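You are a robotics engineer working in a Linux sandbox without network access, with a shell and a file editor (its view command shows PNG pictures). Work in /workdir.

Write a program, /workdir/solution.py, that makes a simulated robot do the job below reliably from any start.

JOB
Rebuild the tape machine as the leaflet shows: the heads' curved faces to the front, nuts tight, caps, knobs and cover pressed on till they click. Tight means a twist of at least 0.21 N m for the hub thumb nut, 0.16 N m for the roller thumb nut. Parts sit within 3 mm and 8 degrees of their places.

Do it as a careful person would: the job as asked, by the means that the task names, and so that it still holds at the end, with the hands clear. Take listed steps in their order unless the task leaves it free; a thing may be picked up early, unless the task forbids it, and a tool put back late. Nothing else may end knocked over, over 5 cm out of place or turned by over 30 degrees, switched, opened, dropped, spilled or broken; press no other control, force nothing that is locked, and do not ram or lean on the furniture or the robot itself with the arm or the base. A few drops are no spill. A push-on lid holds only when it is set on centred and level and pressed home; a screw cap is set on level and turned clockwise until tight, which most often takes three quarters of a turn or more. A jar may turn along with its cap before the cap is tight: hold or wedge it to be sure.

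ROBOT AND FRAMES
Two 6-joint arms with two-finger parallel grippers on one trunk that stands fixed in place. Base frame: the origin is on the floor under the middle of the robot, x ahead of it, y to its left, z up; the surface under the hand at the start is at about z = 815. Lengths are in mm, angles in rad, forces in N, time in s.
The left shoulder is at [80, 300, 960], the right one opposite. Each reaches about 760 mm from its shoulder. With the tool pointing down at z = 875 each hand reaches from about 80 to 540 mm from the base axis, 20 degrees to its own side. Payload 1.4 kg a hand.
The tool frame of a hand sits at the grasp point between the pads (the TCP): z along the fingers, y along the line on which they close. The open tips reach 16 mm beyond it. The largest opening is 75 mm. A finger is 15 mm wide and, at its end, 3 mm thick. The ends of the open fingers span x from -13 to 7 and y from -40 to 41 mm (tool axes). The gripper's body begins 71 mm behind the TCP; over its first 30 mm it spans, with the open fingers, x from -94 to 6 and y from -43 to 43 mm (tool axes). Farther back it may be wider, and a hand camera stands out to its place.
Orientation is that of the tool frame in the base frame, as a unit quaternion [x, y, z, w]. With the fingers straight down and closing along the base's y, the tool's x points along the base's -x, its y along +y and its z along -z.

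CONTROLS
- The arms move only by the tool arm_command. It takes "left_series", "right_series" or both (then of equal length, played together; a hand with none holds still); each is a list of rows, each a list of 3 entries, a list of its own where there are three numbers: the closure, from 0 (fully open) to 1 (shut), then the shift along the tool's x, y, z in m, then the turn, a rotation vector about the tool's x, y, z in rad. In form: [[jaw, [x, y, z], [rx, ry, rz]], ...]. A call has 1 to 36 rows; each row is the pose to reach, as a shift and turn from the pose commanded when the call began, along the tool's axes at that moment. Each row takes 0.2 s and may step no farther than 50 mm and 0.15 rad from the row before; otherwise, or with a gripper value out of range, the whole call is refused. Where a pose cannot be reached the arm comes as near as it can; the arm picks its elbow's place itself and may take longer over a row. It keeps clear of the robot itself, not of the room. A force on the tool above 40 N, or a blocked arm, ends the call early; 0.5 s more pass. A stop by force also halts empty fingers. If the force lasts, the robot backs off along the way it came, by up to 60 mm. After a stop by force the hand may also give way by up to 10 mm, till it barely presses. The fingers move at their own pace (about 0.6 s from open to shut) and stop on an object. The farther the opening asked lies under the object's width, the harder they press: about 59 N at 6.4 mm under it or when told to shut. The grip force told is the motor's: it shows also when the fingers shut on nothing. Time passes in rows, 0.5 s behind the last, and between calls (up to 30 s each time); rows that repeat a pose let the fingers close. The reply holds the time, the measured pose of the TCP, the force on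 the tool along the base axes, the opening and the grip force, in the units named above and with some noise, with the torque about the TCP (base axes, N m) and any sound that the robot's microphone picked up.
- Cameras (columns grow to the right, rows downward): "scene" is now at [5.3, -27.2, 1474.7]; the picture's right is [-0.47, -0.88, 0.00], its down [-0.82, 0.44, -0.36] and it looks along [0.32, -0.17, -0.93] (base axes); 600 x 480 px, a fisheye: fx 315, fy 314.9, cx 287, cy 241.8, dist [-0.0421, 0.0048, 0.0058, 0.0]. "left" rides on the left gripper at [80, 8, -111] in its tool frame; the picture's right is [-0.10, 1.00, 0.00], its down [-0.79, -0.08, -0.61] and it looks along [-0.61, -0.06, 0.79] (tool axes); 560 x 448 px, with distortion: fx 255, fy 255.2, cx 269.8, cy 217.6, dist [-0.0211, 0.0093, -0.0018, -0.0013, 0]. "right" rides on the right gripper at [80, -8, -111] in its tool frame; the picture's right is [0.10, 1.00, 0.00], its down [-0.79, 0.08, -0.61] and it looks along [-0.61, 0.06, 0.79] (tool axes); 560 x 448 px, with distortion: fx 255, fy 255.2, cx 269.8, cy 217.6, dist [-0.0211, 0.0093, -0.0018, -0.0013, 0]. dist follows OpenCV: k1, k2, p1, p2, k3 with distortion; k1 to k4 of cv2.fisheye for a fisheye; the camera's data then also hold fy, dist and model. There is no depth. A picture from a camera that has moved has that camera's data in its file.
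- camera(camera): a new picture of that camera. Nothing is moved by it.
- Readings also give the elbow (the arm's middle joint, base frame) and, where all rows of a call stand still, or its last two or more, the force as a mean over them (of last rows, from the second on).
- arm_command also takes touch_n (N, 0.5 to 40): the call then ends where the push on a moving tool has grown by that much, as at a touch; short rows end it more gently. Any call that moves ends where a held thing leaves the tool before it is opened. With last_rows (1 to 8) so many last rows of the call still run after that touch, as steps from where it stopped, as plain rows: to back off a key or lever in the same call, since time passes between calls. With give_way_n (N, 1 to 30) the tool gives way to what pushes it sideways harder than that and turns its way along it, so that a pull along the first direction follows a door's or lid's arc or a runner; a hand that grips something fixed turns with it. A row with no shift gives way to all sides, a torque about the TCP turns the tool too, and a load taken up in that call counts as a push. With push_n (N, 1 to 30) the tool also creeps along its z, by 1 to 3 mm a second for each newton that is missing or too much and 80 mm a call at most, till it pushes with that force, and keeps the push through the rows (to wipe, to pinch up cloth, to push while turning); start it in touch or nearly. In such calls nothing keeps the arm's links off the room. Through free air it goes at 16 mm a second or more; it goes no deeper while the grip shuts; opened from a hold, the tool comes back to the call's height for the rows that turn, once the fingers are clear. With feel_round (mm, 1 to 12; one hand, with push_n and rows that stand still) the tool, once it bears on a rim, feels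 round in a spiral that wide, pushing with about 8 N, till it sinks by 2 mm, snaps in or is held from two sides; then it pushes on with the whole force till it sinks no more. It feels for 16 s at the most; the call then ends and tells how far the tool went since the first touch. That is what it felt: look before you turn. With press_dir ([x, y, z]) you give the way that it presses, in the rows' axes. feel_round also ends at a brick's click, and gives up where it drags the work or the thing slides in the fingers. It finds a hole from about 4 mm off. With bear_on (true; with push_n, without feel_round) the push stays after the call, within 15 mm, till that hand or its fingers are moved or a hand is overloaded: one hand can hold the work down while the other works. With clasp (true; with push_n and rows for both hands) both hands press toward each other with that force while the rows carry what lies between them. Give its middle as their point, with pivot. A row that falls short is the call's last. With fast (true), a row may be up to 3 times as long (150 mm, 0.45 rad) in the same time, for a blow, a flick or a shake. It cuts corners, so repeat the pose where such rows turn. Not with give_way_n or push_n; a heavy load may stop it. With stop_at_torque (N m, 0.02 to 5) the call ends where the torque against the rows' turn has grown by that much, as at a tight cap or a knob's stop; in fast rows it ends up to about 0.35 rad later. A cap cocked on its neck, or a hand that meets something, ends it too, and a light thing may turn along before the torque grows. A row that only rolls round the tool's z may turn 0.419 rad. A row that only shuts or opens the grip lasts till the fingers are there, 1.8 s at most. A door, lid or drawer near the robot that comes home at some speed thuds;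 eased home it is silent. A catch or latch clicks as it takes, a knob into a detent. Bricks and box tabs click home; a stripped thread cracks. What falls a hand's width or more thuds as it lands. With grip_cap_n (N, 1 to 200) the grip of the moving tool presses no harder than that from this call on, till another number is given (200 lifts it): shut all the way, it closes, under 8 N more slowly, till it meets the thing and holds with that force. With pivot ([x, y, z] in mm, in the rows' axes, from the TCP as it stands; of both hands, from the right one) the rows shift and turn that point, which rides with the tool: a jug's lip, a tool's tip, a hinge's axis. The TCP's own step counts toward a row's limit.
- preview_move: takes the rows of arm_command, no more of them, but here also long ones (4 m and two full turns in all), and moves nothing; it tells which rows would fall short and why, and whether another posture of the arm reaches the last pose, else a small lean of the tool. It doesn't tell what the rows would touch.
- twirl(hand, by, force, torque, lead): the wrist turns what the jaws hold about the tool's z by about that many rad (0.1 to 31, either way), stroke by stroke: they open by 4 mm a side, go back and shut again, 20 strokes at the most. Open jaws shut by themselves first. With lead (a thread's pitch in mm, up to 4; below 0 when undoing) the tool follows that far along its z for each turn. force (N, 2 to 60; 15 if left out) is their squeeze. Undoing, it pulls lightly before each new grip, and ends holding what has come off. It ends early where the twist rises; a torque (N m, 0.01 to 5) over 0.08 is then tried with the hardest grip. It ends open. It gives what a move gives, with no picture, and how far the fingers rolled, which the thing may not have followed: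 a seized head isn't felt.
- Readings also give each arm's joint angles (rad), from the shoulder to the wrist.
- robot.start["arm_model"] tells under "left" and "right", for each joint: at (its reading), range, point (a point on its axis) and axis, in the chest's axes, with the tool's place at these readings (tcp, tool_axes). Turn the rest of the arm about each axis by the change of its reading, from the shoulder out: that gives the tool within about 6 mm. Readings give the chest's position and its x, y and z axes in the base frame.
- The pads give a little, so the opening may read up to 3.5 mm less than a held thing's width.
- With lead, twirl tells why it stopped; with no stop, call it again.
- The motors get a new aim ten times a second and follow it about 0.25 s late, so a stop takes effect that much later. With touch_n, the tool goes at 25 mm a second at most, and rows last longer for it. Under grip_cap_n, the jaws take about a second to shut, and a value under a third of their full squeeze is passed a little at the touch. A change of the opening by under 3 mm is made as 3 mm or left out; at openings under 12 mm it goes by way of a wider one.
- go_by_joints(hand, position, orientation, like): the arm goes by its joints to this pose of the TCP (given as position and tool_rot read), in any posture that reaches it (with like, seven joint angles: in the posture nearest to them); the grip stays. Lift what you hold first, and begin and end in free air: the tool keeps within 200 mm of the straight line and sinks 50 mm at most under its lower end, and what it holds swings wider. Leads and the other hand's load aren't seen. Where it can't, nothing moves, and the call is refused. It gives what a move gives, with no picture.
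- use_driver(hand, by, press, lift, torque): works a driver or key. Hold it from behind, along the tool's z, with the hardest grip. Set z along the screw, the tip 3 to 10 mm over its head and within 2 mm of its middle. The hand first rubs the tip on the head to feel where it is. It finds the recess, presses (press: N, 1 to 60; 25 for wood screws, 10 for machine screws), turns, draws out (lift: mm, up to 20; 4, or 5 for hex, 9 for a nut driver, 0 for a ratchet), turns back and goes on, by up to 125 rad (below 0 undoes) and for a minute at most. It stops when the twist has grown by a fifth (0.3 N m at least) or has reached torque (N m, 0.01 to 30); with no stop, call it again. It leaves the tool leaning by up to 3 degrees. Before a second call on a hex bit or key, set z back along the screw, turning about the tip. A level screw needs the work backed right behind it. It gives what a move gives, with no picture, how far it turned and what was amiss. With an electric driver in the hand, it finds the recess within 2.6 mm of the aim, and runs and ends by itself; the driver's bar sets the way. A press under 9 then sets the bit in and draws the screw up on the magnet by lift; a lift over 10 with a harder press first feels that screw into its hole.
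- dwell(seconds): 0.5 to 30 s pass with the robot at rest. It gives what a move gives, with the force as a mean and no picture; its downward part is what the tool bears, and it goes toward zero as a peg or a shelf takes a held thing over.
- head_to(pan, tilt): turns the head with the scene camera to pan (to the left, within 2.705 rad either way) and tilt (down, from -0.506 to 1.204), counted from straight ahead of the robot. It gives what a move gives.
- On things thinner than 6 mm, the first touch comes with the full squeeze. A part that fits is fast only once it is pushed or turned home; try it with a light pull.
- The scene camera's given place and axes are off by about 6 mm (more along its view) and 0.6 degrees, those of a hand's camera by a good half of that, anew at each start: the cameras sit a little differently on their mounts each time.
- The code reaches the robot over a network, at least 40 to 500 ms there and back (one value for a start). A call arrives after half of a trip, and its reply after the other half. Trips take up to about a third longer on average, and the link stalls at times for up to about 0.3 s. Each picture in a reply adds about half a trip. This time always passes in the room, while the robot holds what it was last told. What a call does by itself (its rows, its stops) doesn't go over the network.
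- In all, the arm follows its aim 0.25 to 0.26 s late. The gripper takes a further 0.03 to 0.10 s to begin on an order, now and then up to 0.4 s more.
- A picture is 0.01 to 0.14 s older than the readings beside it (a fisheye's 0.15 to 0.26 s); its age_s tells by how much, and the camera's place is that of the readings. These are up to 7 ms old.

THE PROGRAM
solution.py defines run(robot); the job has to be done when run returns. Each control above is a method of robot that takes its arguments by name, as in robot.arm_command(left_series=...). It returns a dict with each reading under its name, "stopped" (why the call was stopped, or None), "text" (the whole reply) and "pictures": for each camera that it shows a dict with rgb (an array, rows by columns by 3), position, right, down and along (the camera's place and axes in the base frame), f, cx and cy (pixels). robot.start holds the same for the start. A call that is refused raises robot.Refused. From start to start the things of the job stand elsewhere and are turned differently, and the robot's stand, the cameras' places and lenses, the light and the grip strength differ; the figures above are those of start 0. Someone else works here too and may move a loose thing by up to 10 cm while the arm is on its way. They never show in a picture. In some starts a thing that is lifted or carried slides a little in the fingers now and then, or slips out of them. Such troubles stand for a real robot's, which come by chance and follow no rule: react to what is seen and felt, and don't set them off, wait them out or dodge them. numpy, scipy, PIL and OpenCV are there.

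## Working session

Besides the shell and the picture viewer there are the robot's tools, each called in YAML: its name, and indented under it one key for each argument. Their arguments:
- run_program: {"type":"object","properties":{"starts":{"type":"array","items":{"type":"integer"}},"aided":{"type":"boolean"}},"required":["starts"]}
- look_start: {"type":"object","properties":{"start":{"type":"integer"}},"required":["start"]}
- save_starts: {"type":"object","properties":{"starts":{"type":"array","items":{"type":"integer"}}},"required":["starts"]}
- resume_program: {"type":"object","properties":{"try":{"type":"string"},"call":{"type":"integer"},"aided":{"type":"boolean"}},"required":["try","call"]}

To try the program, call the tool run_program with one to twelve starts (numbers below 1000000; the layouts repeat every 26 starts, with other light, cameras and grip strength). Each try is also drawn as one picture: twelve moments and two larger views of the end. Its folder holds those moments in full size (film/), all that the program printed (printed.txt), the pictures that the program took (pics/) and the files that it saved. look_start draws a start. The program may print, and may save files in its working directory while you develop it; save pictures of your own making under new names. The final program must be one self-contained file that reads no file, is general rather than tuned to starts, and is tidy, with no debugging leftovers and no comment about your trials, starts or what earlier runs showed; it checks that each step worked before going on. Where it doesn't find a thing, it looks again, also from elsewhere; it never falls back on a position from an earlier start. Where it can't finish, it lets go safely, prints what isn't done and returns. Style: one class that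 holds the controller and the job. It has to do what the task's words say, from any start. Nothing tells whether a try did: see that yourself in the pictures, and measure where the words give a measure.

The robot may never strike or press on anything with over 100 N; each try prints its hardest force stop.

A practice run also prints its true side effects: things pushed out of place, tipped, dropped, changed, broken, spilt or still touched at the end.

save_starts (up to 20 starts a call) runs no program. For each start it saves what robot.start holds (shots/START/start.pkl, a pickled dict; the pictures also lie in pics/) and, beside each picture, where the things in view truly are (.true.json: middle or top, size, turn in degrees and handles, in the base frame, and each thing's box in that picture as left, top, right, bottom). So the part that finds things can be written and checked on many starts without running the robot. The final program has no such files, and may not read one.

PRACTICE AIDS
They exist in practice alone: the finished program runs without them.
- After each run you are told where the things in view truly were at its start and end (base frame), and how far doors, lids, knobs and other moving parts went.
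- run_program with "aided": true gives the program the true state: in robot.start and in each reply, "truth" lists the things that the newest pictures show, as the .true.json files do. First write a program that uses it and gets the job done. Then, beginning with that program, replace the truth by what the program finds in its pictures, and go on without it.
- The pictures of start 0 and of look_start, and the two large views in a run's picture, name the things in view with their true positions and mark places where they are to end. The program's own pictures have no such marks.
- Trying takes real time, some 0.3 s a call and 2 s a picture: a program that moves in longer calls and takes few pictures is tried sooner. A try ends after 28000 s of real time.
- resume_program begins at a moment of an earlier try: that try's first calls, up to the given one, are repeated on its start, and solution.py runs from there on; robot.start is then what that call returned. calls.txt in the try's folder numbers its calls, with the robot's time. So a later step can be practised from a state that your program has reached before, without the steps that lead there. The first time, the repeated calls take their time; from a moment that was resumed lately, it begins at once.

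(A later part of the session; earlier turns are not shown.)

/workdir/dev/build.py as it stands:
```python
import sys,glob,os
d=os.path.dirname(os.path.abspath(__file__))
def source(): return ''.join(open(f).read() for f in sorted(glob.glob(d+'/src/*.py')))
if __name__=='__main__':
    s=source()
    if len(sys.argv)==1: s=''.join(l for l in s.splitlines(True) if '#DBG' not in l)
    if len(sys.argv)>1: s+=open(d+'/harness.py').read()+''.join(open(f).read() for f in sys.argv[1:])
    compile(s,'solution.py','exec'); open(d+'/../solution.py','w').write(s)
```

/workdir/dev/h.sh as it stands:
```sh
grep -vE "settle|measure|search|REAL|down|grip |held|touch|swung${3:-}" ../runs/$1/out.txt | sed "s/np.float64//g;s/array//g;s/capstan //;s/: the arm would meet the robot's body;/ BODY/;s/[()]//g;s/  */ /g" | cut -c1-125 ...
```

```bash
cd /workdir/dev; cat src/70_act.py
```

```text
    # ------------------------------------------------------------------------------------------------------ measuring

    def fit_standing(self, view, part, frame, spreads, kind=None):
        """Fit a part that stands near a pose to a picture, with these doubts about its x, y, z and yaw."""
        kind = kind or part.kind
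        edges = part_edges(kind, (inverse(frame) @ view.pose)[:3, 3])
        edges = edges[unblocked(carried(frame, edges[:, :3]), view.pose[:3, 3], self.solids(without=part), slack=6)]

        def frame_for(values):
            return pose(values[..., :3]) @ frame @ pose(axes=about(2, values[..., 3]))

        fit = fit_edges(view, lambda eye: edges, lambda values: swollen(frame_for(values), kind, values[..., 4]),
                        np.diag([*spreads[:3], spreads[3] if kind.box else 1e-3, SIZE_DOUBT]) ** 2,
                        reaches=(10, 7, 5, 3, 2, 2)[2 * (max(spreads) < 2.5):])
        fit.pose = frame_for(fit.values)
        fit.merit = merit(view, kind, fit)
        return fit

    def measure(self, view, part, spread):
        """Correct a standing part's place, and the hand's height, by a picture.  Returns whether that shows it."""
        spreads = (spread, spread, np.clip(view.doubt[2], 0.4, 3.0), 0.15)
        turns = np.arange(12 if part.kind.upright is part.kind and part.kind.box and spread > 3 else 1) * np.pi / 6
        fit = max((self.fit_standing(view, part, part.pose @ pose(axes=about(2, turn)), spreads) for turn in turns),
                  key=lambda fit: fit.merit)
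        if fit.share < 0.65 and fit.seen > 40:
            steps, rises = np.arange(-14, 15, 7), [0] if view.located else np.arange(-10, 11, 5)
            starts = pose(vectors(*np.meshgrid(steps, steps, rises)).reshape(-1, 3)) @ part.pose
            moved = max((self.fit_standing(view, part, start, (4, 4, spreads[2], 0.15)) for start in starts), key=lambda fit: fit.merit)
            fit = moved if moved.share > max(0.65, fit.share + 0.15) and moved.hits > fit.hits else fit
        say('  measure',view.call,view.located,view.doubt.round(1),(fit.pose-part.pose)[:3,3].round(1),fit.hits,fit.seen) #DBG
        if fit.share < 0.55 or fit.hits < 25:
            return False
        level = pose((part.pose - fit.pose)[2, 3] * UP)
        part.pose, view.arm.offset = level @ fit.pose, level @ view.arm.offset
        return True

    def sits_home(self, arm, part):
        """Look how a part stands on its post, and return whether that is as it should."""
        kind, seat = part.kind, part.seat
        yaws = np.arange(4) * np.pi / 2 if kind.name in HEAD_HUES else [0.0]
        starts = seat @ pose(np.outer(np.arange(0, entry_height(seat) + 3, 3), UP)[:, None], about(2, yaws)).reshape(-1, 4, 4)
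        for attempt in range(3):
            view = self.look_at(part, arm) if attempt else self.look(arm)
            fit, askew = (max((self.fit_standing(view, part, start, spreads) for start in starts), key=lambda fit: fit.merit)
                          for spreads in ((0.5, 0.5, 2, 0.03), (4, 4, 2, 0.12)))
            height = (fit.pose - seat)[2, 3]
            say('  height',view.call,view.located,height.round(1),'felt',(part.pose-seat)[2,3].round(1),fit.values[:2].round(1),heading_of(fit.pose).round(2),fit.hits,fit.seen,'askew',(askew.pose-seat)[:3,3].round(1),askew.hits,askew.seen,self.check(part)) #DBG
            if fit.share > max(0.55, askew.share - 0.2) and fit.hits >= 25:
                part.pose = pose((*seat[:2, 3], fit.pose[2, 3]), fit.pose[:3, :3])
                return height < {"loose": 4.5, "click": 2.8 if kind.box else 3.5, "screw": 2.5}[kind.fit] and abs(heading_of(fit.pose)) < 0.5
            if attempt and view.located and askew.share > 0.65 and askew.hits >= 25:
                part.pose = askew.pose
                return False
        self.forget(part)
        raise Trouble(f"the {kind.name} is not seen on its post")

    def measure_held(self, view, part):
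        """Fit a held part's pose in the hand to a picture.  It sits as it was gripped, unless that fits clearly worse."""
        kind, frame = part.kind, view.tool @ part.in_hand
        ahead = unit(np.cross(view.tool[:3, 1], frame[:3, 2]))
        middle = pose(carried(view.tool, PAD[None])[0], np.c_[ahead, np.cross(frame[:3, 2], ahead), frame[:3, 2]])

        def fitted(spreads, start=None, turn=0.0):
            def frame_for(values):
                return middle @ from_twist(values[..., :6]) @ inverse(middle) @ frame @ pose(axes=about(2, turn))

            fit = fit_edges(view, lambda eye: part_edges(kind, eye), lambda values: swollen(frame_for(values), kind, values[..., 6]),
                            np.diag([*spreads, 0.03 if kind.box else 1e-3, SIZE_DOUBT]) ** 2, start, 0 * view.hidden, (6, 4, 3, 2, 2))
            fit.pose, fit.turn = frame_for(fit.values), turn
            return fit

        fit = max((fitted((1.5, 1.0, 1.2, 0.008, 0.01), turn=turn) for turn in np.arange(4 if kind.name in HEAD_HUES else 1) * np.pi / 2),
                  key=lambda fit: merit(view, kind, fit) * (0.7 if fit.turn else 1))
        if fit.share < 0.85 or np.linalg.norm(fit.values[:3]) > 2.5:
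            slid = max((fitted((4.0, 1.0, 6.0, 0.008, 0.01), (x, 0, z, 0, 0, 0, 0), fit.turn)
                        for x in (0, -5, 5, -10, 10) for z in (0, -6, -12)), key=lambda fit: fit.hits)
            if slid.hits > fit.hits + 0.05 * fit.seen or slid.hits > 0.95 * fit.hits and slid.values[2] < -3:
                fit = slid
        if fit.share < 0.7:
            tilts = sorted(np.arange(-12, 13) * 0.09, key=abs)[:25 if kind is COVER else 9]
            tipped = max((fitted((3.0, 1.0, 4.0, 0.015, 0.3), (0, 0, z, 0, tilt, 0, 0), fit.turn) for z in (0, -6) for tilt in tilts),
                         key=lambda fit: fit.hits)
            if tipped.share > fit.share + 0.12:
                fit = tipped
        say('  held',view.call,view.located,fit.values[:3].round(1),(fit.values[3:]*100).round(1),fit.hits,fit.seen,'TURNED'*bool(fit.turn)) #DBG
        if fit.share > 0.5:
            part.in_hand = inverse(view.tool) @ fit.pose
        return fit.share

    # ------------------------------------------------------------------------------------------------ moving one part

    def approach(self, part, pick):
        """Bring the open hand over a part and look at it.  Returns whether the grip that was planned still suits it."""
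        arm, kind, planned = pick.arm, part.kind, part.pose

        def shows(view):
            coloured = self.sought(part) and part in self.observe(view)
            return part in self.parts and (self.measure(view, part, 4.0) or coloured)

        def inspect():
            for _ in range(2):
                if part in self.parts and shows(self.look_at(part, arm)):
                    return True
            self.forget(part)
            return False

        def unchanged():
            if kind is COVER and abs(heading_of(inverse(planned) @ part.pose)) > np.pi / 2:
                part.pose = part.pose @ pose(axes=about(2, np.pi))
            change = to_twist(inverse(planned) @ part.pose)
            return part.kind is kind and np.linalg.norm(change[:3]) < 18 and abs(change[5]) < 0.3

        self.use(arm)
        if pick.blind and not (inspect() and unchanged()):
            return False
        arm.jaw = pick.opening
        self.travel(arm, pose(pick.out + 5 * UP) @ part.pose @ pick.hold)
        if not shows(self.look(arm)) and not pick.blind:
            if not (inspect() and unchanged()):
                return False
            arm.jaw = pick.opening
            self.travel(arm, pose(pick.out + 5 * UP) @ part.pose @ pick.hold)
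            self.look(arm)
        if not (part in self.parts and unchanged()):
            return False
        way = angles_for(arm, pose(np.outer((0, 0.3, 0.6, 1), pick.out)) @ part.pose @ pick.hold)
        pick.gap = self.clearance(arm, way, pick.opening, self.solids(without=part)).min()
        return pick.gap > -part.moves and joint_room(arm, way).min() > 0

    def pick_up(self, part, pick):
        """Grip a part that the hand stands over, and begin to lift it."""
        arm, kind = pick.arm, part.kind
        room = min(pick.gap, (pick.opening - pick.width) / 2)
        self.settle(arm, pose(pick.out) @ part.pose @ pick.hold, np.clip(room - 3, 1.2, 3.0))
        self.shift(arm, part.pose @ pick.hold)
        self.measure(self.look(arm), part, 2.0)
        goal = part.pose @ pick.hold
        say('  down',(goal - self.tool(arm))[:3, 3]) #DBG
        if 7 < self.distance_to(arm, goal) < 14:
            self.shift(arm, goal)
        if self.distance_to(arm, goal) > 7:
            self.move_straight(arm, pose(pick.out) @ self.relaxed(arm), 15)
            raise Trouble(f"the fingers did not come down round the {kind.name}")
        if self.distance_to(arm, goal) > 1.5:
            self.shift(arm, goal, wait=False)
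        self.set_jaw(arm, 0)
        say('  grip',arm.opening,round(pick.width,1),(goal - self.tool(arm))[:3, 3]) #DBG
        if not (-4.5 - 4 * abs(pick.shift) < arm.opening - pick.width < 2.5
                or not (pick.square and kind is kind.upright) and arm.opening > 10):
            self.set_jaw(arm, pick.opening, wait=False)
            self.move_straight(arm, pose(pick.out) @ self.aimed(arm), 15)
            self.forget(part)
            raise Trouble(f"what the fingers met is not as wide as the {kind.name}")
        part.in_hand, part.handled, arm.load, arm.width = inverse(self.tool(arm)) @ part.pose, True, part, pick.width
        part.in_hand[1, 3] = inverse(pick.hold)[1, 3]
        way = angles_for(arm, pose(np.outer((0.3, 0.6, 1), pick.out)) @ goal)
        if part.seat is not None:
            self.move_straight(arm, raised(self.aimed(arm), entry_height(part.seat) + 14 - (part.pose - part.seat)[2, 3]), 15, wait=False)
        elif self.clearance(arm, way, arm.opening, self.solids(), self.load_points(arm)).min() > 1:
            self.move_straight(arm, pose(pick.out) @ self.aimed(arm), 15, wait=False)
        part.seat = None

    def let_go(self, arm, part, frame):
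        """Take the strain off the arm, open the fingers and draw them away upward."""
        self.move_straight(arm, raised(self.relaxed(arm), -1.0), 15, wait=False)
        self.set_jaw(arm, arm.opening + 9, wait=False)
        part.in_hand, part.pose, arm.load = None, frame, None
        self.move_straight(arm, raised(self.aimed(arm), part.kind.height + 5), 15)

    def put_down(self, arm, frame):
        """Stand the held part on the table or the panel."""
        part = arm.load
        self.travel(arm, raised(frame @ inverse(part.in_hand), 16))
        self.measure_held(self.look(arm), part)
        frame = frame @ pose(axes=about(2, np.round(heading_of(inverse(frame) @ self.held_pose(arm)) / (np.pi / 2)) * np.pi / 2))
        self.shift(arm, raised(frame, -5) @ inverse(part.in_hand), 6)
        self.let_go(arm, part, pose((*self.held_pose(arm)[:2, 3], frame[2, 3]), frame[:3, :3]))
        part.moves, part.sharpness = part.moves + 1, 0.5

    def check_hold(self, view):
        part = view.arm.load
        if view.arm.opening < 5 or self.measure_held(view, part) < 0.45:
            raise Trouble(f"the {part.kind.name} does not sit well in the fingers")

    def regrip(self, arm, quarters, pitches, point=None):
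        """Stand the held part, tipped by some quarter turns about the fingers' closing line; swing the opened hand round it
        to the first of some pitches that there is room for, and grip it again: near its top, or at a given point of it.

        Where the hand can't lean far enough, the part drops the last few degrees.
        """
        part, kind, solids, opening = arm.load, arm.load.kind, self.solids(), min(arm.width + 18, FULL_OPENING)
        across = part.in_hand[1, :3]
        lying = resting(kind, about(1, quarters * QUARTER) @ about(2, np.arctan2(across[0], across[1])))
        point = carried(lying, np.reshape(point or max(kind.height - 10, min(kind.height - 3, 12)) * UP, (1, 3)))[0]
        if kind.box:
            point[2] = max(point[2], carried(lying, part_hull(kind))[:, 2].max() - 18.5)

        def swing(tilt=0.0):
            first = lying @ inverse(part.in_hand)
            first = first @ pose(PAD, about(1, tilt * np.sign(pitch_of(first)))) @ pose(-PAD)
            rest = pose(point, tool_axes(0, np.linspace(pitch_of(first), pitch, 7)[1:])) @ pose(-PAD)
            return off_the_ground(np.concatenate([first[None], rest]), np.array([2.5, 7, 7, 7, 7, 6, 3.5]))

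        spots = pose(self.free_spots(30, solids, self.tool(arm)[:3, 3], count=30)[:, None], about(2, HEADINGS[::2])).reshape(-1, 4, 4)
        tilts, outs = np.arange(1 if kind is COVER and quarters % 2 else 4) * 0.07, np.tile(20 * UP, (len(spots), 1))
        for pitch in pitches:
            costs = np.array([self.rate(arm, spots @ swing(tilt)[0], outs, opening, solids) + 25 * tilt for tilt in tilts])
            costs += self.rate(arm, spots @ swing()[-1], outs, opening, solids)
            if np.isfinite(costs).any():
                break
        else:
            raise Trouble(f"there is no room to turn the {kind.name}")
        tilt, spot = tilts[np.argmin(costs.min(1))], spots[np.argmin(costs.min(0))]
        say('== regrip',kind.name,arm.hand,self.robot.t,len(self.robot.log),quarters,pitch_of(lying@inverse(part.in_hand)).round(2),round(pitch,2),tilt,spot[:3,3].round(),costs.min()) #DBG
        self.use(arm)
        self.travel(arm, raised(spot @ swing(tilt)[0], 16))
        self.measure_held(self.look(arm), part)
        self.shift(arm, raised(spot @ swing(tilt)[0], -5), 6)
        say('  touch',(self.tool(arm)-spot@swing(tilt)[0])[:3,3],arm.force) #DBG
        spot[:3, 3] += np.maximum((self.tool(arm) - spot @ swing(tilt)[0])[:3, 3], (-np.inf, -np.inf, -2))
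        tools = spot @ swing(tilt)
        self.move_straight(arm, raised(self.relaxed(arm), -1.0), 15, wait=False)
        try:
            self.set_jaw(arm, opening)
            self.note_bias(arm)
            self.follow(arm, angles_for(arm, arm.bias @ tools[1:]), 16)
            self.settle(arm, tools[-1], 2.0)
        finally:
            self.set_jaw(arm, 0)
            part.in_hand = inverse(self.tool(arm)) @ spot @ lying
            part.in_hand[1, 3] = 0
        say('  swung',(self.tool(arm)-tools[-1])[:3,3],arm.force,arm.opening) #DBG
        self.move_straight(arm, raised(self.aimed(arm), 45), 12)
        self.check_hold(self.look(arm))

    def stow(self, arm, **options):
        """Stand the held part in a waiting place; first grip it anew till the fingers come from above."""
        part = arm.load
        for _ in range(4):
            pitch = pitch_of(inverse(part.in_hand))
            if LEAST_PITCH < pitch < 0.75:
                break
            quarters = np.ceil((pitch - MOST_PITCH - 0.2) / QUARTER) if pitch > 0 else np.floor((pitch - LEAST_PITCH + 0.2) / QUARTER)
            farthest = (MOST_PITCH + 0.1 * (part.kind is COVER), 0.0, LEAST_PITCH)[int(np.sign(quarters)) + 1]
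            self.regrip(arm, quarters, farthest * np.array([1, 0.8, 0.6, 0.3]) + (quarters == 0) * np.sign(pitch) * np.array([0, 0.2, 0.4, 0.6]))
        frames, onward = self.waiting_places(part, pose(SEATS[part.kind.name][0]), **options)
        put = self.best_put(arm, inverse(part.in_hand), arm.width, frames, part.kind.height + 10, self.solids(), onward)
        if put.cost == np.inf:
            raise Trouble(f"the hand reaches no free place for the {part.kind.name}")
        self.use(arm)
        self.put_down(arm, put.frame)

    # ------------------------------------------------------------------------------------------------ fitting one part

    def carrying(self, arm, seat, spot, heights):
        """Joint angles that bring the held part's foot to heights over a spot of its seat."""
        return angles_for(arm, arm.bias @ pose(vectors(*spot, heights)) @ seat @ inverse(arm.load.in_hand))

    def peck(self, arm, seat, touches, spot, level, lift):
        """Lift the held part, set it down on a spot of a level, and add to the touches where its foot has come to rest.

        Each joint comes from the same side every time, so that its friction leaves much the same lag, which is
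        allowed for from then on.
        """
        path = self.carrying(arm, seat, spot, level + np.r_[lift, np.linspace(lift / 2, -PECK_DEPTH, 5)])
        path[0] -= 0.0015 * lift * np.where(path[-1] < path[0] - 0.002, -1, 1)
        clear = max(0, level + lift / 2 - (inverse(arm.bias) @ self.aimed(arm) @ arm.load.in_hand - seat)[2, 3])
        self.follow(arm, np.array([angles_for(arm, raised(self.aimed(arm), clear)), path[0]]), 25, path[1:])
        landed = (self.held_pose(arm) - seat)[:3, 3]
        arm.bias = pose((*np.clip(spot - landed[:2], -3.5, 3.5) / (1.2 + len(touches) ** 0.7), 0)) @ arm.bias
        touches.append(landed)
        say('  peck',np.array(spot),landed,round(level,1),arm.force[2]) #DBG

    def seek_hole(self, arm, seat, touches, middle, doubt, lift, tries):
        """Peck at the likeliest spots till the held part sinks in.  Each touch on top rules out the spot where it was."""
        offsets = SEARCH_SPOTS - middle
        for _ in range(tries):
            chances = (1 + np.einsum("xyi,ij,xyj->xy", offsets, np.linalg.inv(doubt), offsets) / 4) ** -3
            top = top_level(touches)
            for touch in touches:
                near = np.exp(-(np.linalg.norm(SEARCH_SPOTS - touch[:2], axis=2) / 1.2) ** 4)
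                chances *= 0.02 + near if touch[2] < top - SUNK_IN else 1 - 0.9 * near
            self.peck(arm, seat, touches, SEARCH_SPOTS.reshape(-1, 2)[np.argmax(gaussian_filter(chances, 3.5))], top, lift)
            if touches[-1][2] < top - SUNK_IN:
                return True
        return False

    def thread_on(self, arm, seat, attempt):
        """Feel for the post with the held part, and return whether it has gone on.

        The first touch is made beside the post's middle, to feel its height.  The camera judges distance worst: what
        the height was out by moves the guess along its line of sight, and the doubt is longest along that line.
        """
        part, entry, touches, error = arm.load, entry_height(seat), [], 0.0
        view = self.look(arm)
        if self.measure_held(view, part) < 0.45 or np.linalg.norm(to_twist(inverse(seat) @ self.held_pose(arm))[3:]) > 0.6:
            raise Trouble(f"the {part.kind.name} does not sit well in the fingers")
        sight = unit((view.tool @ part.in_hand - view.pose)[:3, 3])
        self.note_bias(arm)
        self.peck(arm, seat, touches, 6 * (np.array([1, 0]) if part.kind.box else (-1) ** attempt * unit(view.tool[:2, 1])), entry, 9)
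        if touches[0][2] > entry - 6.5:
            middle = sight[:2] * (0.25 + 0.49 * (entry - touches[0][2])) / max(np.hypot(*sight[:2]), 0.5)
            doubt = (0.8 ** 2 * np.eye(2) + 0.7 ** 2 * np.outer(sight[:2], sight[:2])) * (1 + attempt)
            if not self.seek_hole(arm, seat, touches, middle, doubt, 9, 11):
                return False
            error = top_level(touches) - entry
            say('  IN',part.kind.name,len(touches),'sight',sight,'across',unit(view.tool[:2,1]),'middle',middle,'landed',touches[-1],'top',round(error,2)) #DBG
        elif np.hypot(*touches[0][:2]) > 3.5:
            return False
        correction = pose((*-touches[-1][:2] * (part.kind is not COVER), -error))
        part.in_hand = inverse(self.tool(arm)) @ correction @ self.held_pose(arm)
        return True

    def slide_down(self, arm, seat):
        """Take the held part down its post; where it catches on a shoulder, feel for the way over that.

        Returns the height that it has got to.
        """
        landed = (self.held_pose(arm) - seat)[:3, 3] * UP
        for _ in range(5):
            aim = max(landed[2] - 26, -8)
            self.follow(arm, self.carrying(arm, seat, landed[:2] / 2, np.array([aim])), 6)
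            landed = (self.held_pose(arm) - seat)[:3, 3]
            say('  home',landed,arm.force) #DBG
            if landed[2] > max(aim + 7, 3.3 if arm.load.kind is COVER else 11):
                touches = [landed]
                found = self.seek_hole(arm, seat, touches, np.zeros(2), np.eye(2), 3, 6)
                landed = touches[-1]
                if not found:
                    break
            elif aim < -4:
                break
        return landed[2]

    def set_on_post(self, arm, seat):
        """Carry the held part to its seat and leave it there, as far down as it goes.  Caps and knobs are pressed on."""
        part, kind, entry = arm.load, arm.load.kind, entry_height(seat)
        frame = self.best_seating(arm, inverse(part.in_hand), arm.width, kind, seat, self.solids()).frame
        self.clicked = False
        for attempt in range(3):
            self.travel(arm, raised(frame @ inverse(part.in_hand), entry + 12))
            if self.thread_on(arm, frame, attempt) and (kind.fit == "screw" or self.slide_down(arm, frame) < entry - 5):
                break
            self.move_straight(arm, raised(self.relaxed(arm), entry + 22 - (self.held_pose(arm) - seat)[2, 3]), 15, wait=False)
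        else:
            raise Trouble(f"the {kind.name} did not go onto its post")
        part.seat, frame = seat, raised(frame, (self.held_pose(arm) - seat)[2, 3])
        if kind.fit == "click" and not kind.box:
            self.bear_down(arm, frame[:3, 3] + kind.height / 2 * UP, np.inf)
        self.let_go(arm, part, frame)

    def turning_arc(self, kind, seat):
        """The hand that can turn a nut farthest in one stroke, and its tool's poses along that stroke."""
        headings, solids, best = -np.arange(0, 4 * np.pi, ARC_STEP), self.solids(), (-np.inf, None, None)
        solids = [solid for solid in solids if np.hypot(*(solid[:2] - seat[:2, 3])) > 3 or solid[7] < seat[2, 3] + 1]
        for arm in self.arms.values():
            for pitch in PITCHES[3:]:
                tools = seat @ holds(kind, headings, pitch, STYLES[0])[0]
                angles = angles_for(arm, tools)
                free = (joint_room(arm, angles) > 0.12) & (joint_room(arm, angles_for(arm, raised(tools, 35))) > 0.03)
                if free.any():
                    free[free] = self.clearance(arm, angles[free], kind.grip + 12, solids) > 2
                ends = np.flatnonzero(np.diff(np.r_[False, free, False])).reshape(-1, 2)
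                for first, last in ends:
                    score = min((last - first) * ARC_STEP, 2.7) * (1 - 0.3 * abs(pitch)) * (1 + 0.15 * (arm is self.working))
                    spare = max(0, (last - first - 54) // 2)
                    if score > best[0]:
                        best = (score, arm, tools[first + spare:last - spare])
        if best[0] < 0.2:
            raise Trouble("no hand can turn the nut")
        return best[1:]

    def twist_felt(self, arm, seat):
        """The torque on the hand about an upright axis."""
        lever = self.deck[:3, :3] @ (self.tool(arm) - seat)[:3, 3] / 1000
        return (arm.moment + np.cross(lever, arm.force))[2]

    def tighten(self, part):
        """Turn a nut clockwise, stroke by stroke, and return whether it has come tight.

        The strokes are brisk while the nut stands high, then watchful, and once the twist rises they are cut into
        small steps till it is well over the mark.
        """
        kind, seat = part.kind, part.seat
        arm, arc = self.turning_arc(kind, seat)
        height, at, lead = (part.pose - seat)[2, 3], len(arc) // 2, ARC_STEP * kind.pitch / (2 * np.pi)
        say('  arc',arm.hand,len(arc)*ARC_STEP,np.arccos(-arc[0,2,2]).round(2),height.round(1)) #DBG
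        self.use(arm)
        arm.jaw = kind.grip + 12
        self.travel(arm, raised(arc[at], height + 18))
        self.look(arm)
        self.settle(arm, raised(arc[at], height + 16), 1.5)
        self.shift(arm, raised(arc[at], height), wait=False)
        arc = inverse(arm.offset) @ arc
        self.set_jaw(arm, 0)
        free, wary, firm, turned = [0.06], 0, 0, 0.0
        while firm < 8 and turned < 70 and abs(arm.opening - kind.grip + 1) < 4:
            brisk = not wary and height - len(arc) * lead > 1.2
            if at == len(arc) - 1:
                at = 0
                self.set_jaw(arm, kind.grip + 12, wait=False)
                self.follow(arm, angles_for(arm, raised(arc[::-1], height)), 56, wait=False, fast=True)
                self.set_jaw(arm, 0, wait=not brisk, fast=True)
            last = min(at + 2, len(arc) - 1) if wary else len(arc) - 1
            path = angles_for(arm, raised(arc[at + 1:last + 1], height - (3 if turned < 4 else 1)))
            if brisk:
                self.follow(arm, path, 56, fast=True)
            elif wary:
                self.follow(arm, path, 28)
            elif self.follow(arm, path, 28, may_stop=True, stop_at_torque=0.35):
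                wary, last = 4, at + np.argmin(np.abs(wrap(heading_of(arc[at:]) - heading_of(true_tool(arm, arm.angles)))))
            twist = self.twist_felt(arm, seat) - np.median(free)
            if not wary:
                free.append(twist + np.median(free))
            wary = 4 if twist > 0.17 else max(wary - 1, 0)
            firm = firm + (4 if twist > 0.42 else 1) if twist > 1.5 * kind.torque else 0
            turned, height, at = turned + (last - at) * ARC_STEP, max(0, height - (last - at) * lead), last
            part.pose = raised(seat, height)
            say('  turn',round(turned,1),'h',round(height,1),'twist',twist.round(2),np.median(free).round(2),(self.tool(arm)-arm.offset@arc[at])[:3,3].round(1),arm.opening,wary) #DBG
        self.let_go(arm, part, part.pose)
        return self.sits_home(arm, part) and firm >= 8

    @staticmethod
    def bearing(arm, angles, point):
        """How far beyond these angles the joints must be told to go for the tool to bear down on a point with 1 N."""
        tools = true_tool(arm, angles + np.vstack([np.zeros(6), 1e-5 * np.eye(6)]))
        moves = carried(tools[1:] @ inverse(tools[0]), point[None])[:, 0] - point
        return -moves[:, 2] / 1e-5 / 1000 / JOINT_STIFFNESS

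    def bear_down(self, arm, point, leeway):
        """Press down on a point, harder and harder, till it clicks or the tool has slid by the leeway; then ease off."""
        angles, start, last = arm_angles(arm, arm.aim), self.aimed(arm), 0
        push = self.bearing(arm, angles, point)
        for force in (13, 20, 26, 31, 36, 41, 46):
            stopped = self.follow(arm, angles + np.outer(np.linspace(last, force, 5)[1:], push), 10, may_stop=True)
            last, slid = force, np.linalg.norm((self.tool(arm) - inverse(arm.bias) @ start)[:2, 3])
            say('  push',force,(self.tool(arm)-inverse(arm.bias)@start)[:3,3].round(1),arm.force,stopped,self.clicked) #DBG
            if self.clicked or stopped or slid > leeway:
                break
        self.follow(arm, np.linspace(arm_angles(arm, arm.aim), arm.angles, 8)[1:], 25)

    def press_home(self, part):
        """Press on a part's top with the shut fingers, and return whether it has clicked."""
        top, solids = part.pose[:3, 3] + part.kind.height * UP, self.solids(without=part)
        heading, pitch = (a.ravel() for a in np.meshgrid(HEADINGS, np.arange(-3, 8) / 10))
        corners = vectors(np.interp(pitch, (-0.1, 0.1), (-5, 5.5)), 0, FINGER_TIP)
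        tools = pose(top, tool_axes(heading, pitch)) @ pose(-corners)
        options = []
        for arm in self.arms.values():
            costs = self.rate(arm, tools, np.tile(15 * UP, (len(tools), 1)), 0, solids) + 2 * (arm is not self.working)
            for i in np.argsort(costs)[:60]:
                angles = angles_for(arm, tools[i])
                pressing = angles + 38 * self.bearing(arm, angles, top)
                options.append((costs[i] + max(3 - min(joint_room(arm, pressing) * 100, body_room(arm, pressing)), 0), arm, tools[i]))
        _, arm, tool = min(options, key=lambda option: option[0])
        self.use(arm)
        arm.jaw = 0
        self.travel(arm, raised(tool, 12))
        self.look(arm)
        self.settle(arm, raised(tool, 10), 1.5)
        self.shift(arm, tool, wait=False)
        self.bear_down(arm, top, (part.kind.box or [part.kind.radius])[0] - 3)
        self.move_straight(arm, raised(self.relaxed(arm), 30), 15)
        return self.sits_home(arm, part) and self.clicked
```

```bash
cd /workdir/dev; cat e8.py; cat ec.py | head -40; head -5 ../runs/041_start322/calls.txt; ls ../runs/041_start322 ../runs/041_start322/pics | head -30; cat ../runs/041_start322/printed.txt
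```

```text
def experiment(robot):
    global print,LIMIT
    real=print; print=lambda *a:None; LIMIT=2600
    J=TapeMachineJob(robot); set_layout(J,robot); J.get_ready(); J.clear_awkward_parts(); dump(J,'ready'); say('READY',robot.t,J.layout[0],report(J)); bad=[]
    for name,places,height in LEAFLET_STEPS:
        if any(places==b or name=='head cover' and abs(b[0][0]+43)<1 for b in bad): continue
        try: J.do_step(name,places,height)
        except Exception as e:
            say('FAILED',name,e if isinstance(e,Trouble) else traceback.format_exc()); real('FAILED',name,str(e)[:60]); bad.append(places)
            with suppress(Exception): J.recover(None)
    for a in J.arms.values(): J.park(a)
    J.look_with_head(np.arctan2(*J.deck[1::-1,3]),1.0); say('END',robot.t)
def check(J,part):
    t=truth_of(J,J.robot,part.kind.name,(part.pose if part.seat is None else part.seat)[:3,3]); return '' if t is None else f'T{t[0].round()} {t[2]}'
TapeMachineJob.check=check
def report(J):
    n,d,T=J.layout; out=[]; used=set()
    for name,x,y,yaw in T:
        if name not in KINDS: continue
        c=np.array([x,y])-d; e,j=min((np.linalg.norm(p.pose[:2,3]-c),j) for j,p in enumerate(J.parts)); p=J.parts[j]
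        if e>25: out.append(f"MISS {name}{c.astype(int)}"); continue
        used.add(j)
        if p.kind.name!=name: out.append(f"{name}->{p.kind.name}")
        elif e>12: out.append(f"off {name} {e:.0f}")
    return '; '.join(out+[f'EXTRA {p.kind.name}{p.pose[:2,3].astype(int)}' for j,p in enumerate(J.parts) if j not in used])
def set_layout(J,robot):
    T=robot.start['truth']
    n=max(LAYOUTS,key=lambda n:sum(any(t['name']==u[0] and abs(t['centre'][0]-u[1])+abs(t['centre'][1]-u[2])<4 for u in LAYOUTS[n][1]) for t in T))
    d,T=LAYOUTS[n]; d=np.array((d[0]-1,d[1]-3)); J.true_deck=np.r_[d,815.]; J.layout=(n,d,T)
1 3.2 s arm_command
2 7.3 s arm_command
3 8.6 s head_to
4 9.7 s dwell
5 9.9 s camera
../runs/041_start322:
calls.txt
film
film.png
pics
printed.txt
solution.py

../runs/041_start322/pics:
000_left.json
000_left.png
000_right.json
000_right.png
000_scene.json
000_scene.png
006_scene.json
006_scene.png
009_scene.json
009_scene.png
012_scene.json
012_scene.png
015_scene.json
015_scene.png
018_left.json
018_left.png
020_left.json
020_left.png
023_left.json
023_left.png
028_right.json
Trying again: the erase head does not sit well in the fingers.
Trying again: no hand could take hold of the head cover.
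Trying again: no hand could take hold of the head cover.
Trying again: no hand could take hold of the head cover.
Trying again: no hand could take hold of the head cover.
The tape machine is rebuilt.
```

```bash
cd /workdir/dev; python3 build.py aid.py ec.py e8.py; for s in 317 318 322; do echo $s; awk '{print $1,$2,$4}' ../runs/041_start$s/calls.txt | awk '$3=="head_to"{printf "%s@%s ",$1,$2} END{print ""}' | cut -c1-700; done
```

```text
317
3@7.8 6@11.3 9@14.5 12@17.5 71@216.1 74@219.3 77@222.3 298@931.2 301@934.4 304@937.3 
318
3@8.5 6@11.7 9@14.6 12@17.2 199@529.8 202@532.7 205@535.4 261@725.6 264@728.5 267@731.0 
322
3@8.6 6@12.0 9@15.1 12@17.9 262@747.4 265@750.5 268@753.3 
```

run_program:
  starts: [317,318,322]
  aided: true

```text
start 317: the program ran to its end; ended at 1992 s after 748 calls; force stops 0; side effects: none; picture: runs/042_start317/film.png
truly, at the start (base frame, mm): hub adaptor middle [268.0, 631.0, 753.0], turned 153.0 degrees; guide roller middle [471.0, 645.0, 750.0], turned -2.0 degrees; reel table middle [548.0, -230.0, 747.0], turned 47.0 degrees; hub adaptor middle [270.0, 50.0, 753.0], turned 11.0 degrees; erase head middle [358.0, 484.0, 751.0], turned -103.0 degrees; record head middle [246.0, 303.0, 751.0], turned -150.0 degrees; playback head middle [308.0, 390.0, 751.0], turned -105.0 degrees; capstan sleeve middle [290.0, 560.0, 752.0], turned -124.0 degrees; pinch roller middle [446.0, -302.0, 750.0], turned 168.0 degrees; level knob middle [422.0, 544.0, 750.0], turned -30.0 degrees; hub thumb nut middle [515.0, -105.0, 748.0], turned -83.0 degrees; roller cap middle [445.0, -228.0, 747.0], turned 136.0 degrees; level knob middle [370.0, -246.0, 750.0], turned -73.0 degrees; head cover middle [267.0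, -148.0, 757.0], turned 41.0 degrees; roller thumb nut middle [369.0, -176.0, 748.0], turned -120.0 degrees; tape machine deck rewind key middle [299.0, 127.0, 785.0], slid to -0.0 (shut 0.0, open 2.0)
truly, at the end (base frame, mm): reel table middle [480.0, 287.0, 822.0], turned -60.0 degrees; hub adaptor middle [480.0, 287.0, 842.0], turned 94.0 degrees; guide roller middle [380.0, 327.0, 825.0], turned -40.0 degrees; reel table middle [480.0, 57.0, 822.0], turned 87.0 degrees; hub adaptor middle [480.0, 57.0, 842.0], turned -105.0 degrees; guide roller middle [380.0, 17.0, 825.0], turned -83.0 degrees; capstan sleeve middle [397.0, 84.0, 827.0], turned 171.0 degrees; pinch roller middle [359.0, 78.0, 825.0], turned -140.0 degrees; hub thumb nut middle [480.0, 287.0, 863.0], turned 68.0 degrees; roller cap middle [380.0, 327.0, 843.0], turned -109.0 degrees; level knob middle [327.0, 297.0, 827.0], turned -68.0 degrees; hub thumb nut middle [480.0, 57.0, 863.0], turned -68.0 degrees; roller cap middle [380.0, 17.0, 843.0], turned 165.0 degrees; level knob middle [327.0, 242.0, 827.0], turned -142.0 degrees; head cover middle [385.0, 172.0, 832.0], turned 90.0 degrees; roller thumb nut middle [359.0, 78.0, 843.0], turned -90.0 degrees
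truly, parts that move: tape machine deck rewind key slides from 0 (shut) to 2 (open) mm: -0 at the start, -0 to -0 on the way, -0 at the end; tape machine deck record key slides from 0 (shut) to 2 (open) mm: -0 at the start, -0 to -0 on the way, -0 at the end

start 318: the program ran to its end; ended at 1431 s after 549 calls; force stops 0; side effects: none; picture: runs/042_start318/film.png
truly, at the start (base frame, mm): reel table middle [382.0, 550.0, 747.0], turned 102.0 degrees; hub adaptor middle [491.0, 333.0, 753.0], turned 11.0 degrees; guide roller middle [473.0, 419.0, 750.0], turned 137.0 degrees; reel table middle [227.0, -393.0, 747.0], turned -157.0 degrees; hub adaptor middle [582.0, -369.0, 753.0], turned -22.0 degrees; guide roller middle [562.0, -289.0, 750.0], turned 170.0 degrees; erase head middle [252.0, 345.0, 751.0], turned -102.0 degrees; record head middle [222.0, 195.0, 751.0], turned -98.0 degrees; playback head middle [250.0, 265.0, 751.0], turned -75.0 degrees; capstan sleeve middle [528.0, 270.0, 752.0], turned 118.0 degrees; hub thumb nut middle [337.0, 254.0, 748.0], turned -69.0 degrees; roller cap middle [419.0, 325.0, 747.0], turned 8.0 degrees; level knob middle [288.0, 422.0, 750.0], turned -66.0 degrees; hub thumb nut middle [288.0, -238.0, 748.0], turned -2.0 degrees; roller cap middle [301.0, -339.0, 747.0], turned -101.0 degrees; level knob middle [371.0, -313.0, 750.0], turned 39.0 degrees
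truly, at the end (base frame, mm): reel table middle [430.0, 137.0, 822.0], turned 35.0 degrees; hub adaptor middle [430.0, 137.0, 842.0], turned -18.0 degrees; guide roller middle [330.0, 177.0, 825.0], turned 91.0 degrees; reel table middle [430.0, -93.0, 822.0], turned -165.0 degrees; hub adaptor middle [430.0, -93.0, 842.0], turned 16.0 degrees; guide roller middle [330.0, -133.0, 825.0], turned -161.0 degrees; erase head middle [333.0, 56.0, 831.0], turned -88.0 degrees; capstan sleeve middle [347.0, -66.0, 827.0], turned 102.0 degrees; pinch roller middle [309.0, -73.0, 825.0], turned 9.0 degrees; hub thumb nut middle [430.0, 137.0, 863.0], turned 146.0 degrees; roller cap middle [330.0, 177.0, 843.0], turned -22.0 degrees; level knob middle [277.0, 147.0, 827.0], turned -135.0 degrees; hub thumb nut middle [430.0, -93.0, 863.0], turned 20.0 degrees; roller cap middle [330.0, -133.0, 843.0], turned -63.0 degrees; level knob middle [277.0, 92.0, 827.0], turned 99.0 degrees; head cover middle [335.0, 22.0, 832.0], turned -90.0 degrees

start 322: the program ran to its end; ended at 1381 s after 519 calls; force stops 0; side effects: none; picture: runs/042_start322/film.png
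truly, at the start (base frame, mm): reel table middle [476.0, 362.0, 747.0], turned 176.0 degrees; hub adaptor middle [502.0, 479.0, 753.0], turned 61.0 degrees; guide roller middle [320.0, 586.0, 750.0], turned -69.0 degrees; reel table middle [516.0, -295.0, 747.0], turned 92.0 degrees; hub adaptor middle [486.0, -182.0, 753.0], turned -170.0 degrees; guide roller middle [230.0, 61.0, 750.0], turned -57.0 degrees; erase head middle [300.0, 423.0, 751.0], turned -89.0 degrees; record head middle [231.0, 379.0, 751.0], turned -96.0 degrees; playback head middle [284.0, 353.0, 751.0], turned -56.0 degrees; capstan sleeve middle [374.0, 300.0, 752.0], turned -120.0 degrees; pinch roller middle [324.0, -402.0, 750.0], turned 70.0 degrees; hub thumb nut middle [331.0, 291.0, 748.0], turned -93.0 degrees; roller cap middle [413.0, 492.0, 747.0], turned 66.0 degrees; level knob middle [235.0, 459.0, 750.0], turned 169.0 degrees; hub thumb nut middle [370.0, -154.0, 748.0], turned -104.0 degrees; roller cap middle [476.0, -354.0, 747.0], turned -87.0 degrees
truly, at the end (base frame, mm): reel table middle [430.0, 187.0, 822.0], turned 168.0 degrees; hub adaptor middle [430.0, 187.0, 842.0], turned 26.0 degrees; guide roller middle [330.0, 227.0, 825.0], turned -137.0 degrees; reel table middle [430.0, -43.0, 822.0], turned 130.0 degrees; hub adaptor middle [430.0, -43.0, 842.0], turned -96.0 degrees; guide roller middle [330.0, -83.0, 825.0], turned -8.0 degrees; capstan sleeve middle [347.0, -16.0, 827.0], turned 180.0 degrees; pinch roller middle [309.0, -22.0, 825.0], turned 129.0 degrees; hub thumb nut middle [430.0, 187.0, 863.0], turned 106.0 degrees; roller cap middle [330.0, 227.0, 843.0], turned 20.0 degrees; level knob middle [277.0, 197.0, 827.0], turned 94.0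 degrees; hub thumb nut middle [430.0, -43.0, 863.0], turned 79.0 degrees; roller cap middle [330.0, -83.0, 843.0], turned -40.0 degrees; level knob middle [277.0, 142.0, 827.0], turned 51.0 degrees; head cover middle [335.0, 72.0, 832.0], turned -90.0 degrees; roller thumb nut middle [309.0, -22.0, 843.0], turned 10.0 degrees
```

```bash
cd /workdir/dev; for s in 317 318 322; do echo "--- $s"; grep -E "TROUBLE|FAILED|head cover|== rake" ../runs/042_start$s/out.txt | sed "s/np.float64//g;s/array//g;s/[()]//g;s/  */ /g" | cut -c1-150 | head -34; done
```

```text
--- 317
== rake left 201.0 65 [-177. -328. -75.] inf
== aside head cover 201.0 65 [-177. -328.] 'right', 0.0, 0.9, [-160., -360., -75.]
== rake left 243.7 78 [-158. -358. -75.] inf
== aside head cover 243.7 78 [-158. -358.] 'right', 15.6, 22.8, [ 10., -110., 0.]
== rake left 278.4 88 [ 12. -107. 0.] 2.308484724639089
== rake left 293.7 91 [ 13. -107. 0.] inf
== aside head cover 293.7 91 [ 13. -107.] 'left', 0.6, 2.0, [-160., 320., -75.]
== rake left 329.4 103 [-159. 320. -75.] 0.7529877130440621
== rake left 342.6 106 [-170. 323. -75.] 0.5934562950252972
READY 444.6 5 MISS hub adaptor[-154 -122]; MISS head cover[-157 -320]; MISS guide roller[140 6]; EXTRA hub adaptor[ -81 -282]; EXTRA head cover[ 39 29
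== head cover 866.5 296 [-202. 336.] True 'left', 0.1, 0.3, 'pitch', -0.1, ''
 changed head cover [-202. 336.]
== head cover 870.5 298 [-234. 103.] True None
 TROUBLE 883.5 no hand could take hold of the head cover
== head cover 885.4 304 [-249. -41.] True None
 TROUBLE 897.5 no hand could take hold of the head cover
 examine 311 True head cover [ 0 0 -1] [-225. 89. -75.] 0.0 56 140 T[266. 213. 0.] 0
 examine 315 True head cover [0 0 1] [-236. 260. -75.] -0.0 32 50 
== head cover 924.1 318 [-246. 138.] True None
 TROUBLE 937.7 no hand could take hold of the head cover
== head cover 939.5 324 [-249. -41.] True None
 TROUBLE 948.8 no hand could take hold of the head cover
== head cover 950.6 330 [-246. 138.] True None
 TROUBLE 959.7 no hand could take hold of the head cover
== head cover 961.6 336 [-232. -39.] True None
 TROUBLE 973.5 no hand could take hold of the head cover
== head cover 975.3 342 [ 41. 294.] True 'left', 0.2, 0.4, 'pitch', 0.0, ''
 IN head cover 2 sight [-0.06 -0.48 -0.87] across [1. 0.01] middle [-0.12 -1.02] landed [-0.63 -0.7 11.8 ] top -1.64
 TROUBLE 1818.7 the level knob is not seen on its post
--- 318
== rake right 61.5 28 [-155. -263. -75.] inf
== aside head cover 61.5 28 [-155. -263.] 'right', 4.8, 5.8, [ -60., -420., -75.]
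== rake left 112.9 38 [ -60. -419. -75.] inf
== aside head cover 112.9 38 [ -60. -419.] 'right', 0.2, 12.2, [-100., 0., 0.]
== rake left 143.9 48 [-101. -0. 0.] inf
== aside head cover 143.9 48 [-101. -0.] 'left', 0.0, 0.5, [-60., 300., -75.]
== rake left 184.9 61 [-60. 300. -75.] 0.39295511368147623
== regrip head cover left 206.2 67 -1 0.95 0.12 0.0 [ 0. 120. 0.] 0.8589765791485164
== regrip head cover left 255.4 87 -1.0 0.11 0.98 0.0 [ 0. 120. 0.] 0.8984606342475506
READY 284.9 6 MISS record head[-152 173]; MISS head cover[-151 -269]; EXTRA head cover[-40 320]; EXTRA record head[-165 270]
 TROUBLE 313.1 the erase head does not sit well in the fingers
== head cover 754.4 274 [-35. 322.] True 'left', 0.1, 0.2, 'pitch', 0.0, ''
 IN head cover 2 sight [-0.04 -0.5 -0.86] across [1. 0.] middle [-0.04 -0.51] landed [-0.18 -0.36 12.86] top -0.54
--- 322
== aside head cover 87.3 30 [-159. -326.] 'right', 6.4, 7.2, [ -60., -380., -75.]
== rake right 126.5 40 [ -58. -379. -75.] 4.814011916272753
== regrip head cover right 153.6 46 -1 0.95 0.12 0.0 [ 10. -150. 0.] 0.8585857792372499
== regrip head cover right 247.9 82 -1.0 0.13 0.98 0.0 [ 90. -150. 0.] 0.9022594654664385
READY 281.5 10 MISS guide roller[-144 -11]; MISS head cover[-160 -326]; EXTRA guide roller[-142 -282]; EXTRA head cover[ -80 -339]
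== head cover 651.5 235 [ -81. -344.] True 'right', 0.0, 0.1, 'pitch', 0.1, ''
 IN head cover 2 sight [-0.03 0.55 -0.84] across [-1. 0.01] middle [-0.06 1.21] landed [-0.74 1.66 9.42] top -1.95
```

```bash
cd /workdir/dev; grep -n -B32 -A40 "TROUBLE 1818.7" ../runs/042_start317/out.txt | sed "s/np.float64//g;s/array//g;s/[()]//g;s/  */ /g" | cut -c1-170
```

```text
499- IN level knob 2 sight [ 0.5 -0.13 -0.86] across [0.11 0.99] middle [ 0.13 -0.03] landed [0.37 0. 1.51] top 0.23
500- home [ 0.03 -0.1 1.01] [ 0. -0.8 6.7]
501- push 13 [0.3 0.2 8.7] [-1.8 -0.3 18.8] False False
502- push 20 [0.1 0.3 7.2] [ 0.4 -1.2 26. ] False True
503- height 638 True 2.9 felt 1.0 [-0.2 -0.4] 0.0 72 74 askew [-1.8 -0.1 5.7] 72 72 T[1. 0. 0.] 0
504-== level knob 1745.7 639 [ -54. -418.] True 'right', 0.6, 2.8, 'pitch', 0.6, ''
505- measure 641 False [2.7 0.9 0.5] [ 1.3 0.3 -0.3] 70 70
506- settle [-2.37 1.53 -7.88]
507- settle [ 0.52 -0.28 2.49]
508- measure 644 False [1.8 1.3 1.2] [ 1.1 -0.6 -1.2] 67 67
509- down [ 0.01 -0.93 -3.04]
510- grip 22.7 24.0 [-0.23 -0.75 0.38]
511- held 647 True [ 1.5 -0.1 0. ] [ 0.2 -1. 0. -0.6] 59 67 
512- peck [-5.18 3.03] [-1.08 6.81 11.49] 13.0 2.3
513- peck [0.5 1. ] [ 2.44 1.7 12.13] 11.5 3.0
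514- peck [0.25 0.75] [ 0.48 1.47 11.21] 11.8 1.7
515- peck [0.25 0.25] [ 1.65 0.51 11.46] 11.5 4.2
516- peck [-0.25 0.25] [-0.13 0.93 11.28] 11.5 3.5
517- peck [ 0. -0.5] [ 0.35 -0.68 11.28] 11.5 2.3
518- peck [0.5 2.5] [-0.21 2.37 7. ] 11.4 1.0
519- IN level knob 7 sight [ 0.41 0.8 -0.43] across [-0.86 0.5 ] middle [0.45 0.88] landed [-0.21 2.37 7. ] top -1.63
520- home [-0.51 0.31 1.82] [0.9 0.9 2.4]
521- push 13 [-2.7 -2.4 4.8] [-1. -0.5 14.2] False False
522- push 20 [0.3 0.2 9.5] [0. 0.8 2.5] True False
523- height 660 True 1.0 felt 1.8 [ 0.6 -0.1] 0.0 57 69 askew [1.1 0.9 0.4] 57 69 T[ 1. 55. 0.] 0
524- settle [5.18 2.1 6.31]
525- settle [-0.75 1.74 -1.5 ]
526- settle [0.43 0.37 1.14]
527- push 13 [3. 7.5 6.2] [ 1.4 2.4 -0.4] True False
528- height 668 True 10.7 felt 1.0 [ 0. -0.] 0.0 19 70 askew [-0.7 -2.6 12. ] 20 70 T[ 1. 55. 0.] 0
529- height 670 True 13.5 felt 1.0 [0.1 0.1] -0.0 9 72 askew [-7.8 4.7 1.4] 20 72 T[45. 17. 0.] 90
530- height 672 True 14.8 felt 1.0 [ 0.1 -0.1] 0.0 11 72 askew [-4.9 6.8 -0. ] 15 74 T[ 1. 55. 0.] 0
531: TROUBLE 1818.7 the level knob is not seen on its post
532- search ['level knob'] 0 4688
533- examine 687 True level knob [-1 0 0] [-54. 87. 0.] -1.1 86 92 T[1. 0. 2.] 90
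534- examine 689 True level knob [-1 0 0] [-54. 87. 0.] -1.1 83 90 T[1. 0. 2.] 90
535- examine 691 True level knob [-1 0 0] [-54. 87. 0.] -1.1 66 69 T[1. 0. 2.] 90
536- panel level knob [-54. 87. 0.] 0.95
537-== level knob [-1 0 0] 1853.5 692 [-54. 87.] True 'left', 1.0, 1.0, 'pitch', 0.2, ''
538- measure 693 True [0.1 0.1 0.1] [-0.1 0.1 -0.1] 84 91
539- settle [ 3.7 3.72 -7.82]
540- settle [ 1. -0.06 1.6 ]
541- measure 696 True [0.1 0.1 0.2] [-0.2 0.2 0. ] 82 94
542- down [-1.25 -0.04 -1.61]
543- grip 22.3 24.0 [ 0.67 -1.08 1.92]
544-== regrip level knob left 1867.4 698 1.0 0.2 -0.65 0.0 [-160. 280. -75.] 2.110230859101063
545- held 699 False [-0.2 0.2 -0.3] [ 0. 1.6 -0. 0.2] 78 94 
546- touch [-1.57 -0.59 -0.5 ] [-1. -0.5 8.6]
547- settle [3.67 0.82 0.68]
548- settle [0.97 0.95 0.7 ]
549- swung [-0.97 -0.96 -0.71] [ 0.6 -0.1 -0.1] 22.3
550- held 706 False [ 1. -0.1 -5. ] [ 0.5 1.5 -0. -0.1] 63 67 
551-== regrip level knob left 1888.0 707 -0.0 0.93 0.0 0.0 [-20. 100. 0.] 1.3904362669888988
552- held 708 True [ 0.8 0.1 -0.1] [ 0.3 0.8 0. -0.3] 58 66 
553- touch [ 5.54 -1.43 0.01] [-1.7 -0.3 3.6]
554- settle [ 0.41 1.86 -0.84]
555- swung [-0.8 -0.44 0.51] [ 1.4 -0.2 0.9] 22.1
556- held 714 True [-3.7 0. -0.6] [-0.4 -0.2 -0. 0.5] 63 76 
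557- held 716 False [-0.2 0.1 0.6] [ 0.1 0.5 -0. 0.3] 62 76 
558- examine 720 False level knob [0 0 1] [-159. -284. -75.] 0.0 80 85 T[ 1. -1. 0.] 0
559- examine 724 True level knob [0 0 1] [-158. -285. -75.] 0.0 81 85 T[-0. 0. 0.] 0
560- examine 726 True level knob [0 0 1] [-158. -285. -75.] 0.0 79 85 T[-0. 0. 0.] 0
561-== level knob 1940.0 727 [-158. -285.] True 'left', 0.2, 0.2, 'pitch', 0.1, ''
562- measure 729 False [1.4 1.2 1.1] [-0.4 0.5 0.4] 66 68
563- settle [ -0.52 7.57 -13.43]
564- settle [ 0.41 -2.44 5.2 ]
565- settle [ 0.13 0.07 -0.02]
566- measure 733 False [1.4 1.2 1.1] [-1. -0.4 0.1] 64 65
567- down [-1.29 0.24 -2.24]
568- grip 22.7 24.0 [-1. 0.51 0.92]
569- held 736 True [0.5 0.1 0.1] [ 0. -0.2 -0. -0.1] 63 73 
570- peck [1.51 5.81] [ 1.41 6.2 12.28] 13.0 12.5
571- peck [ 0.5 -0.25] [1.16 0.17 0.66] 12.3 4.0
```

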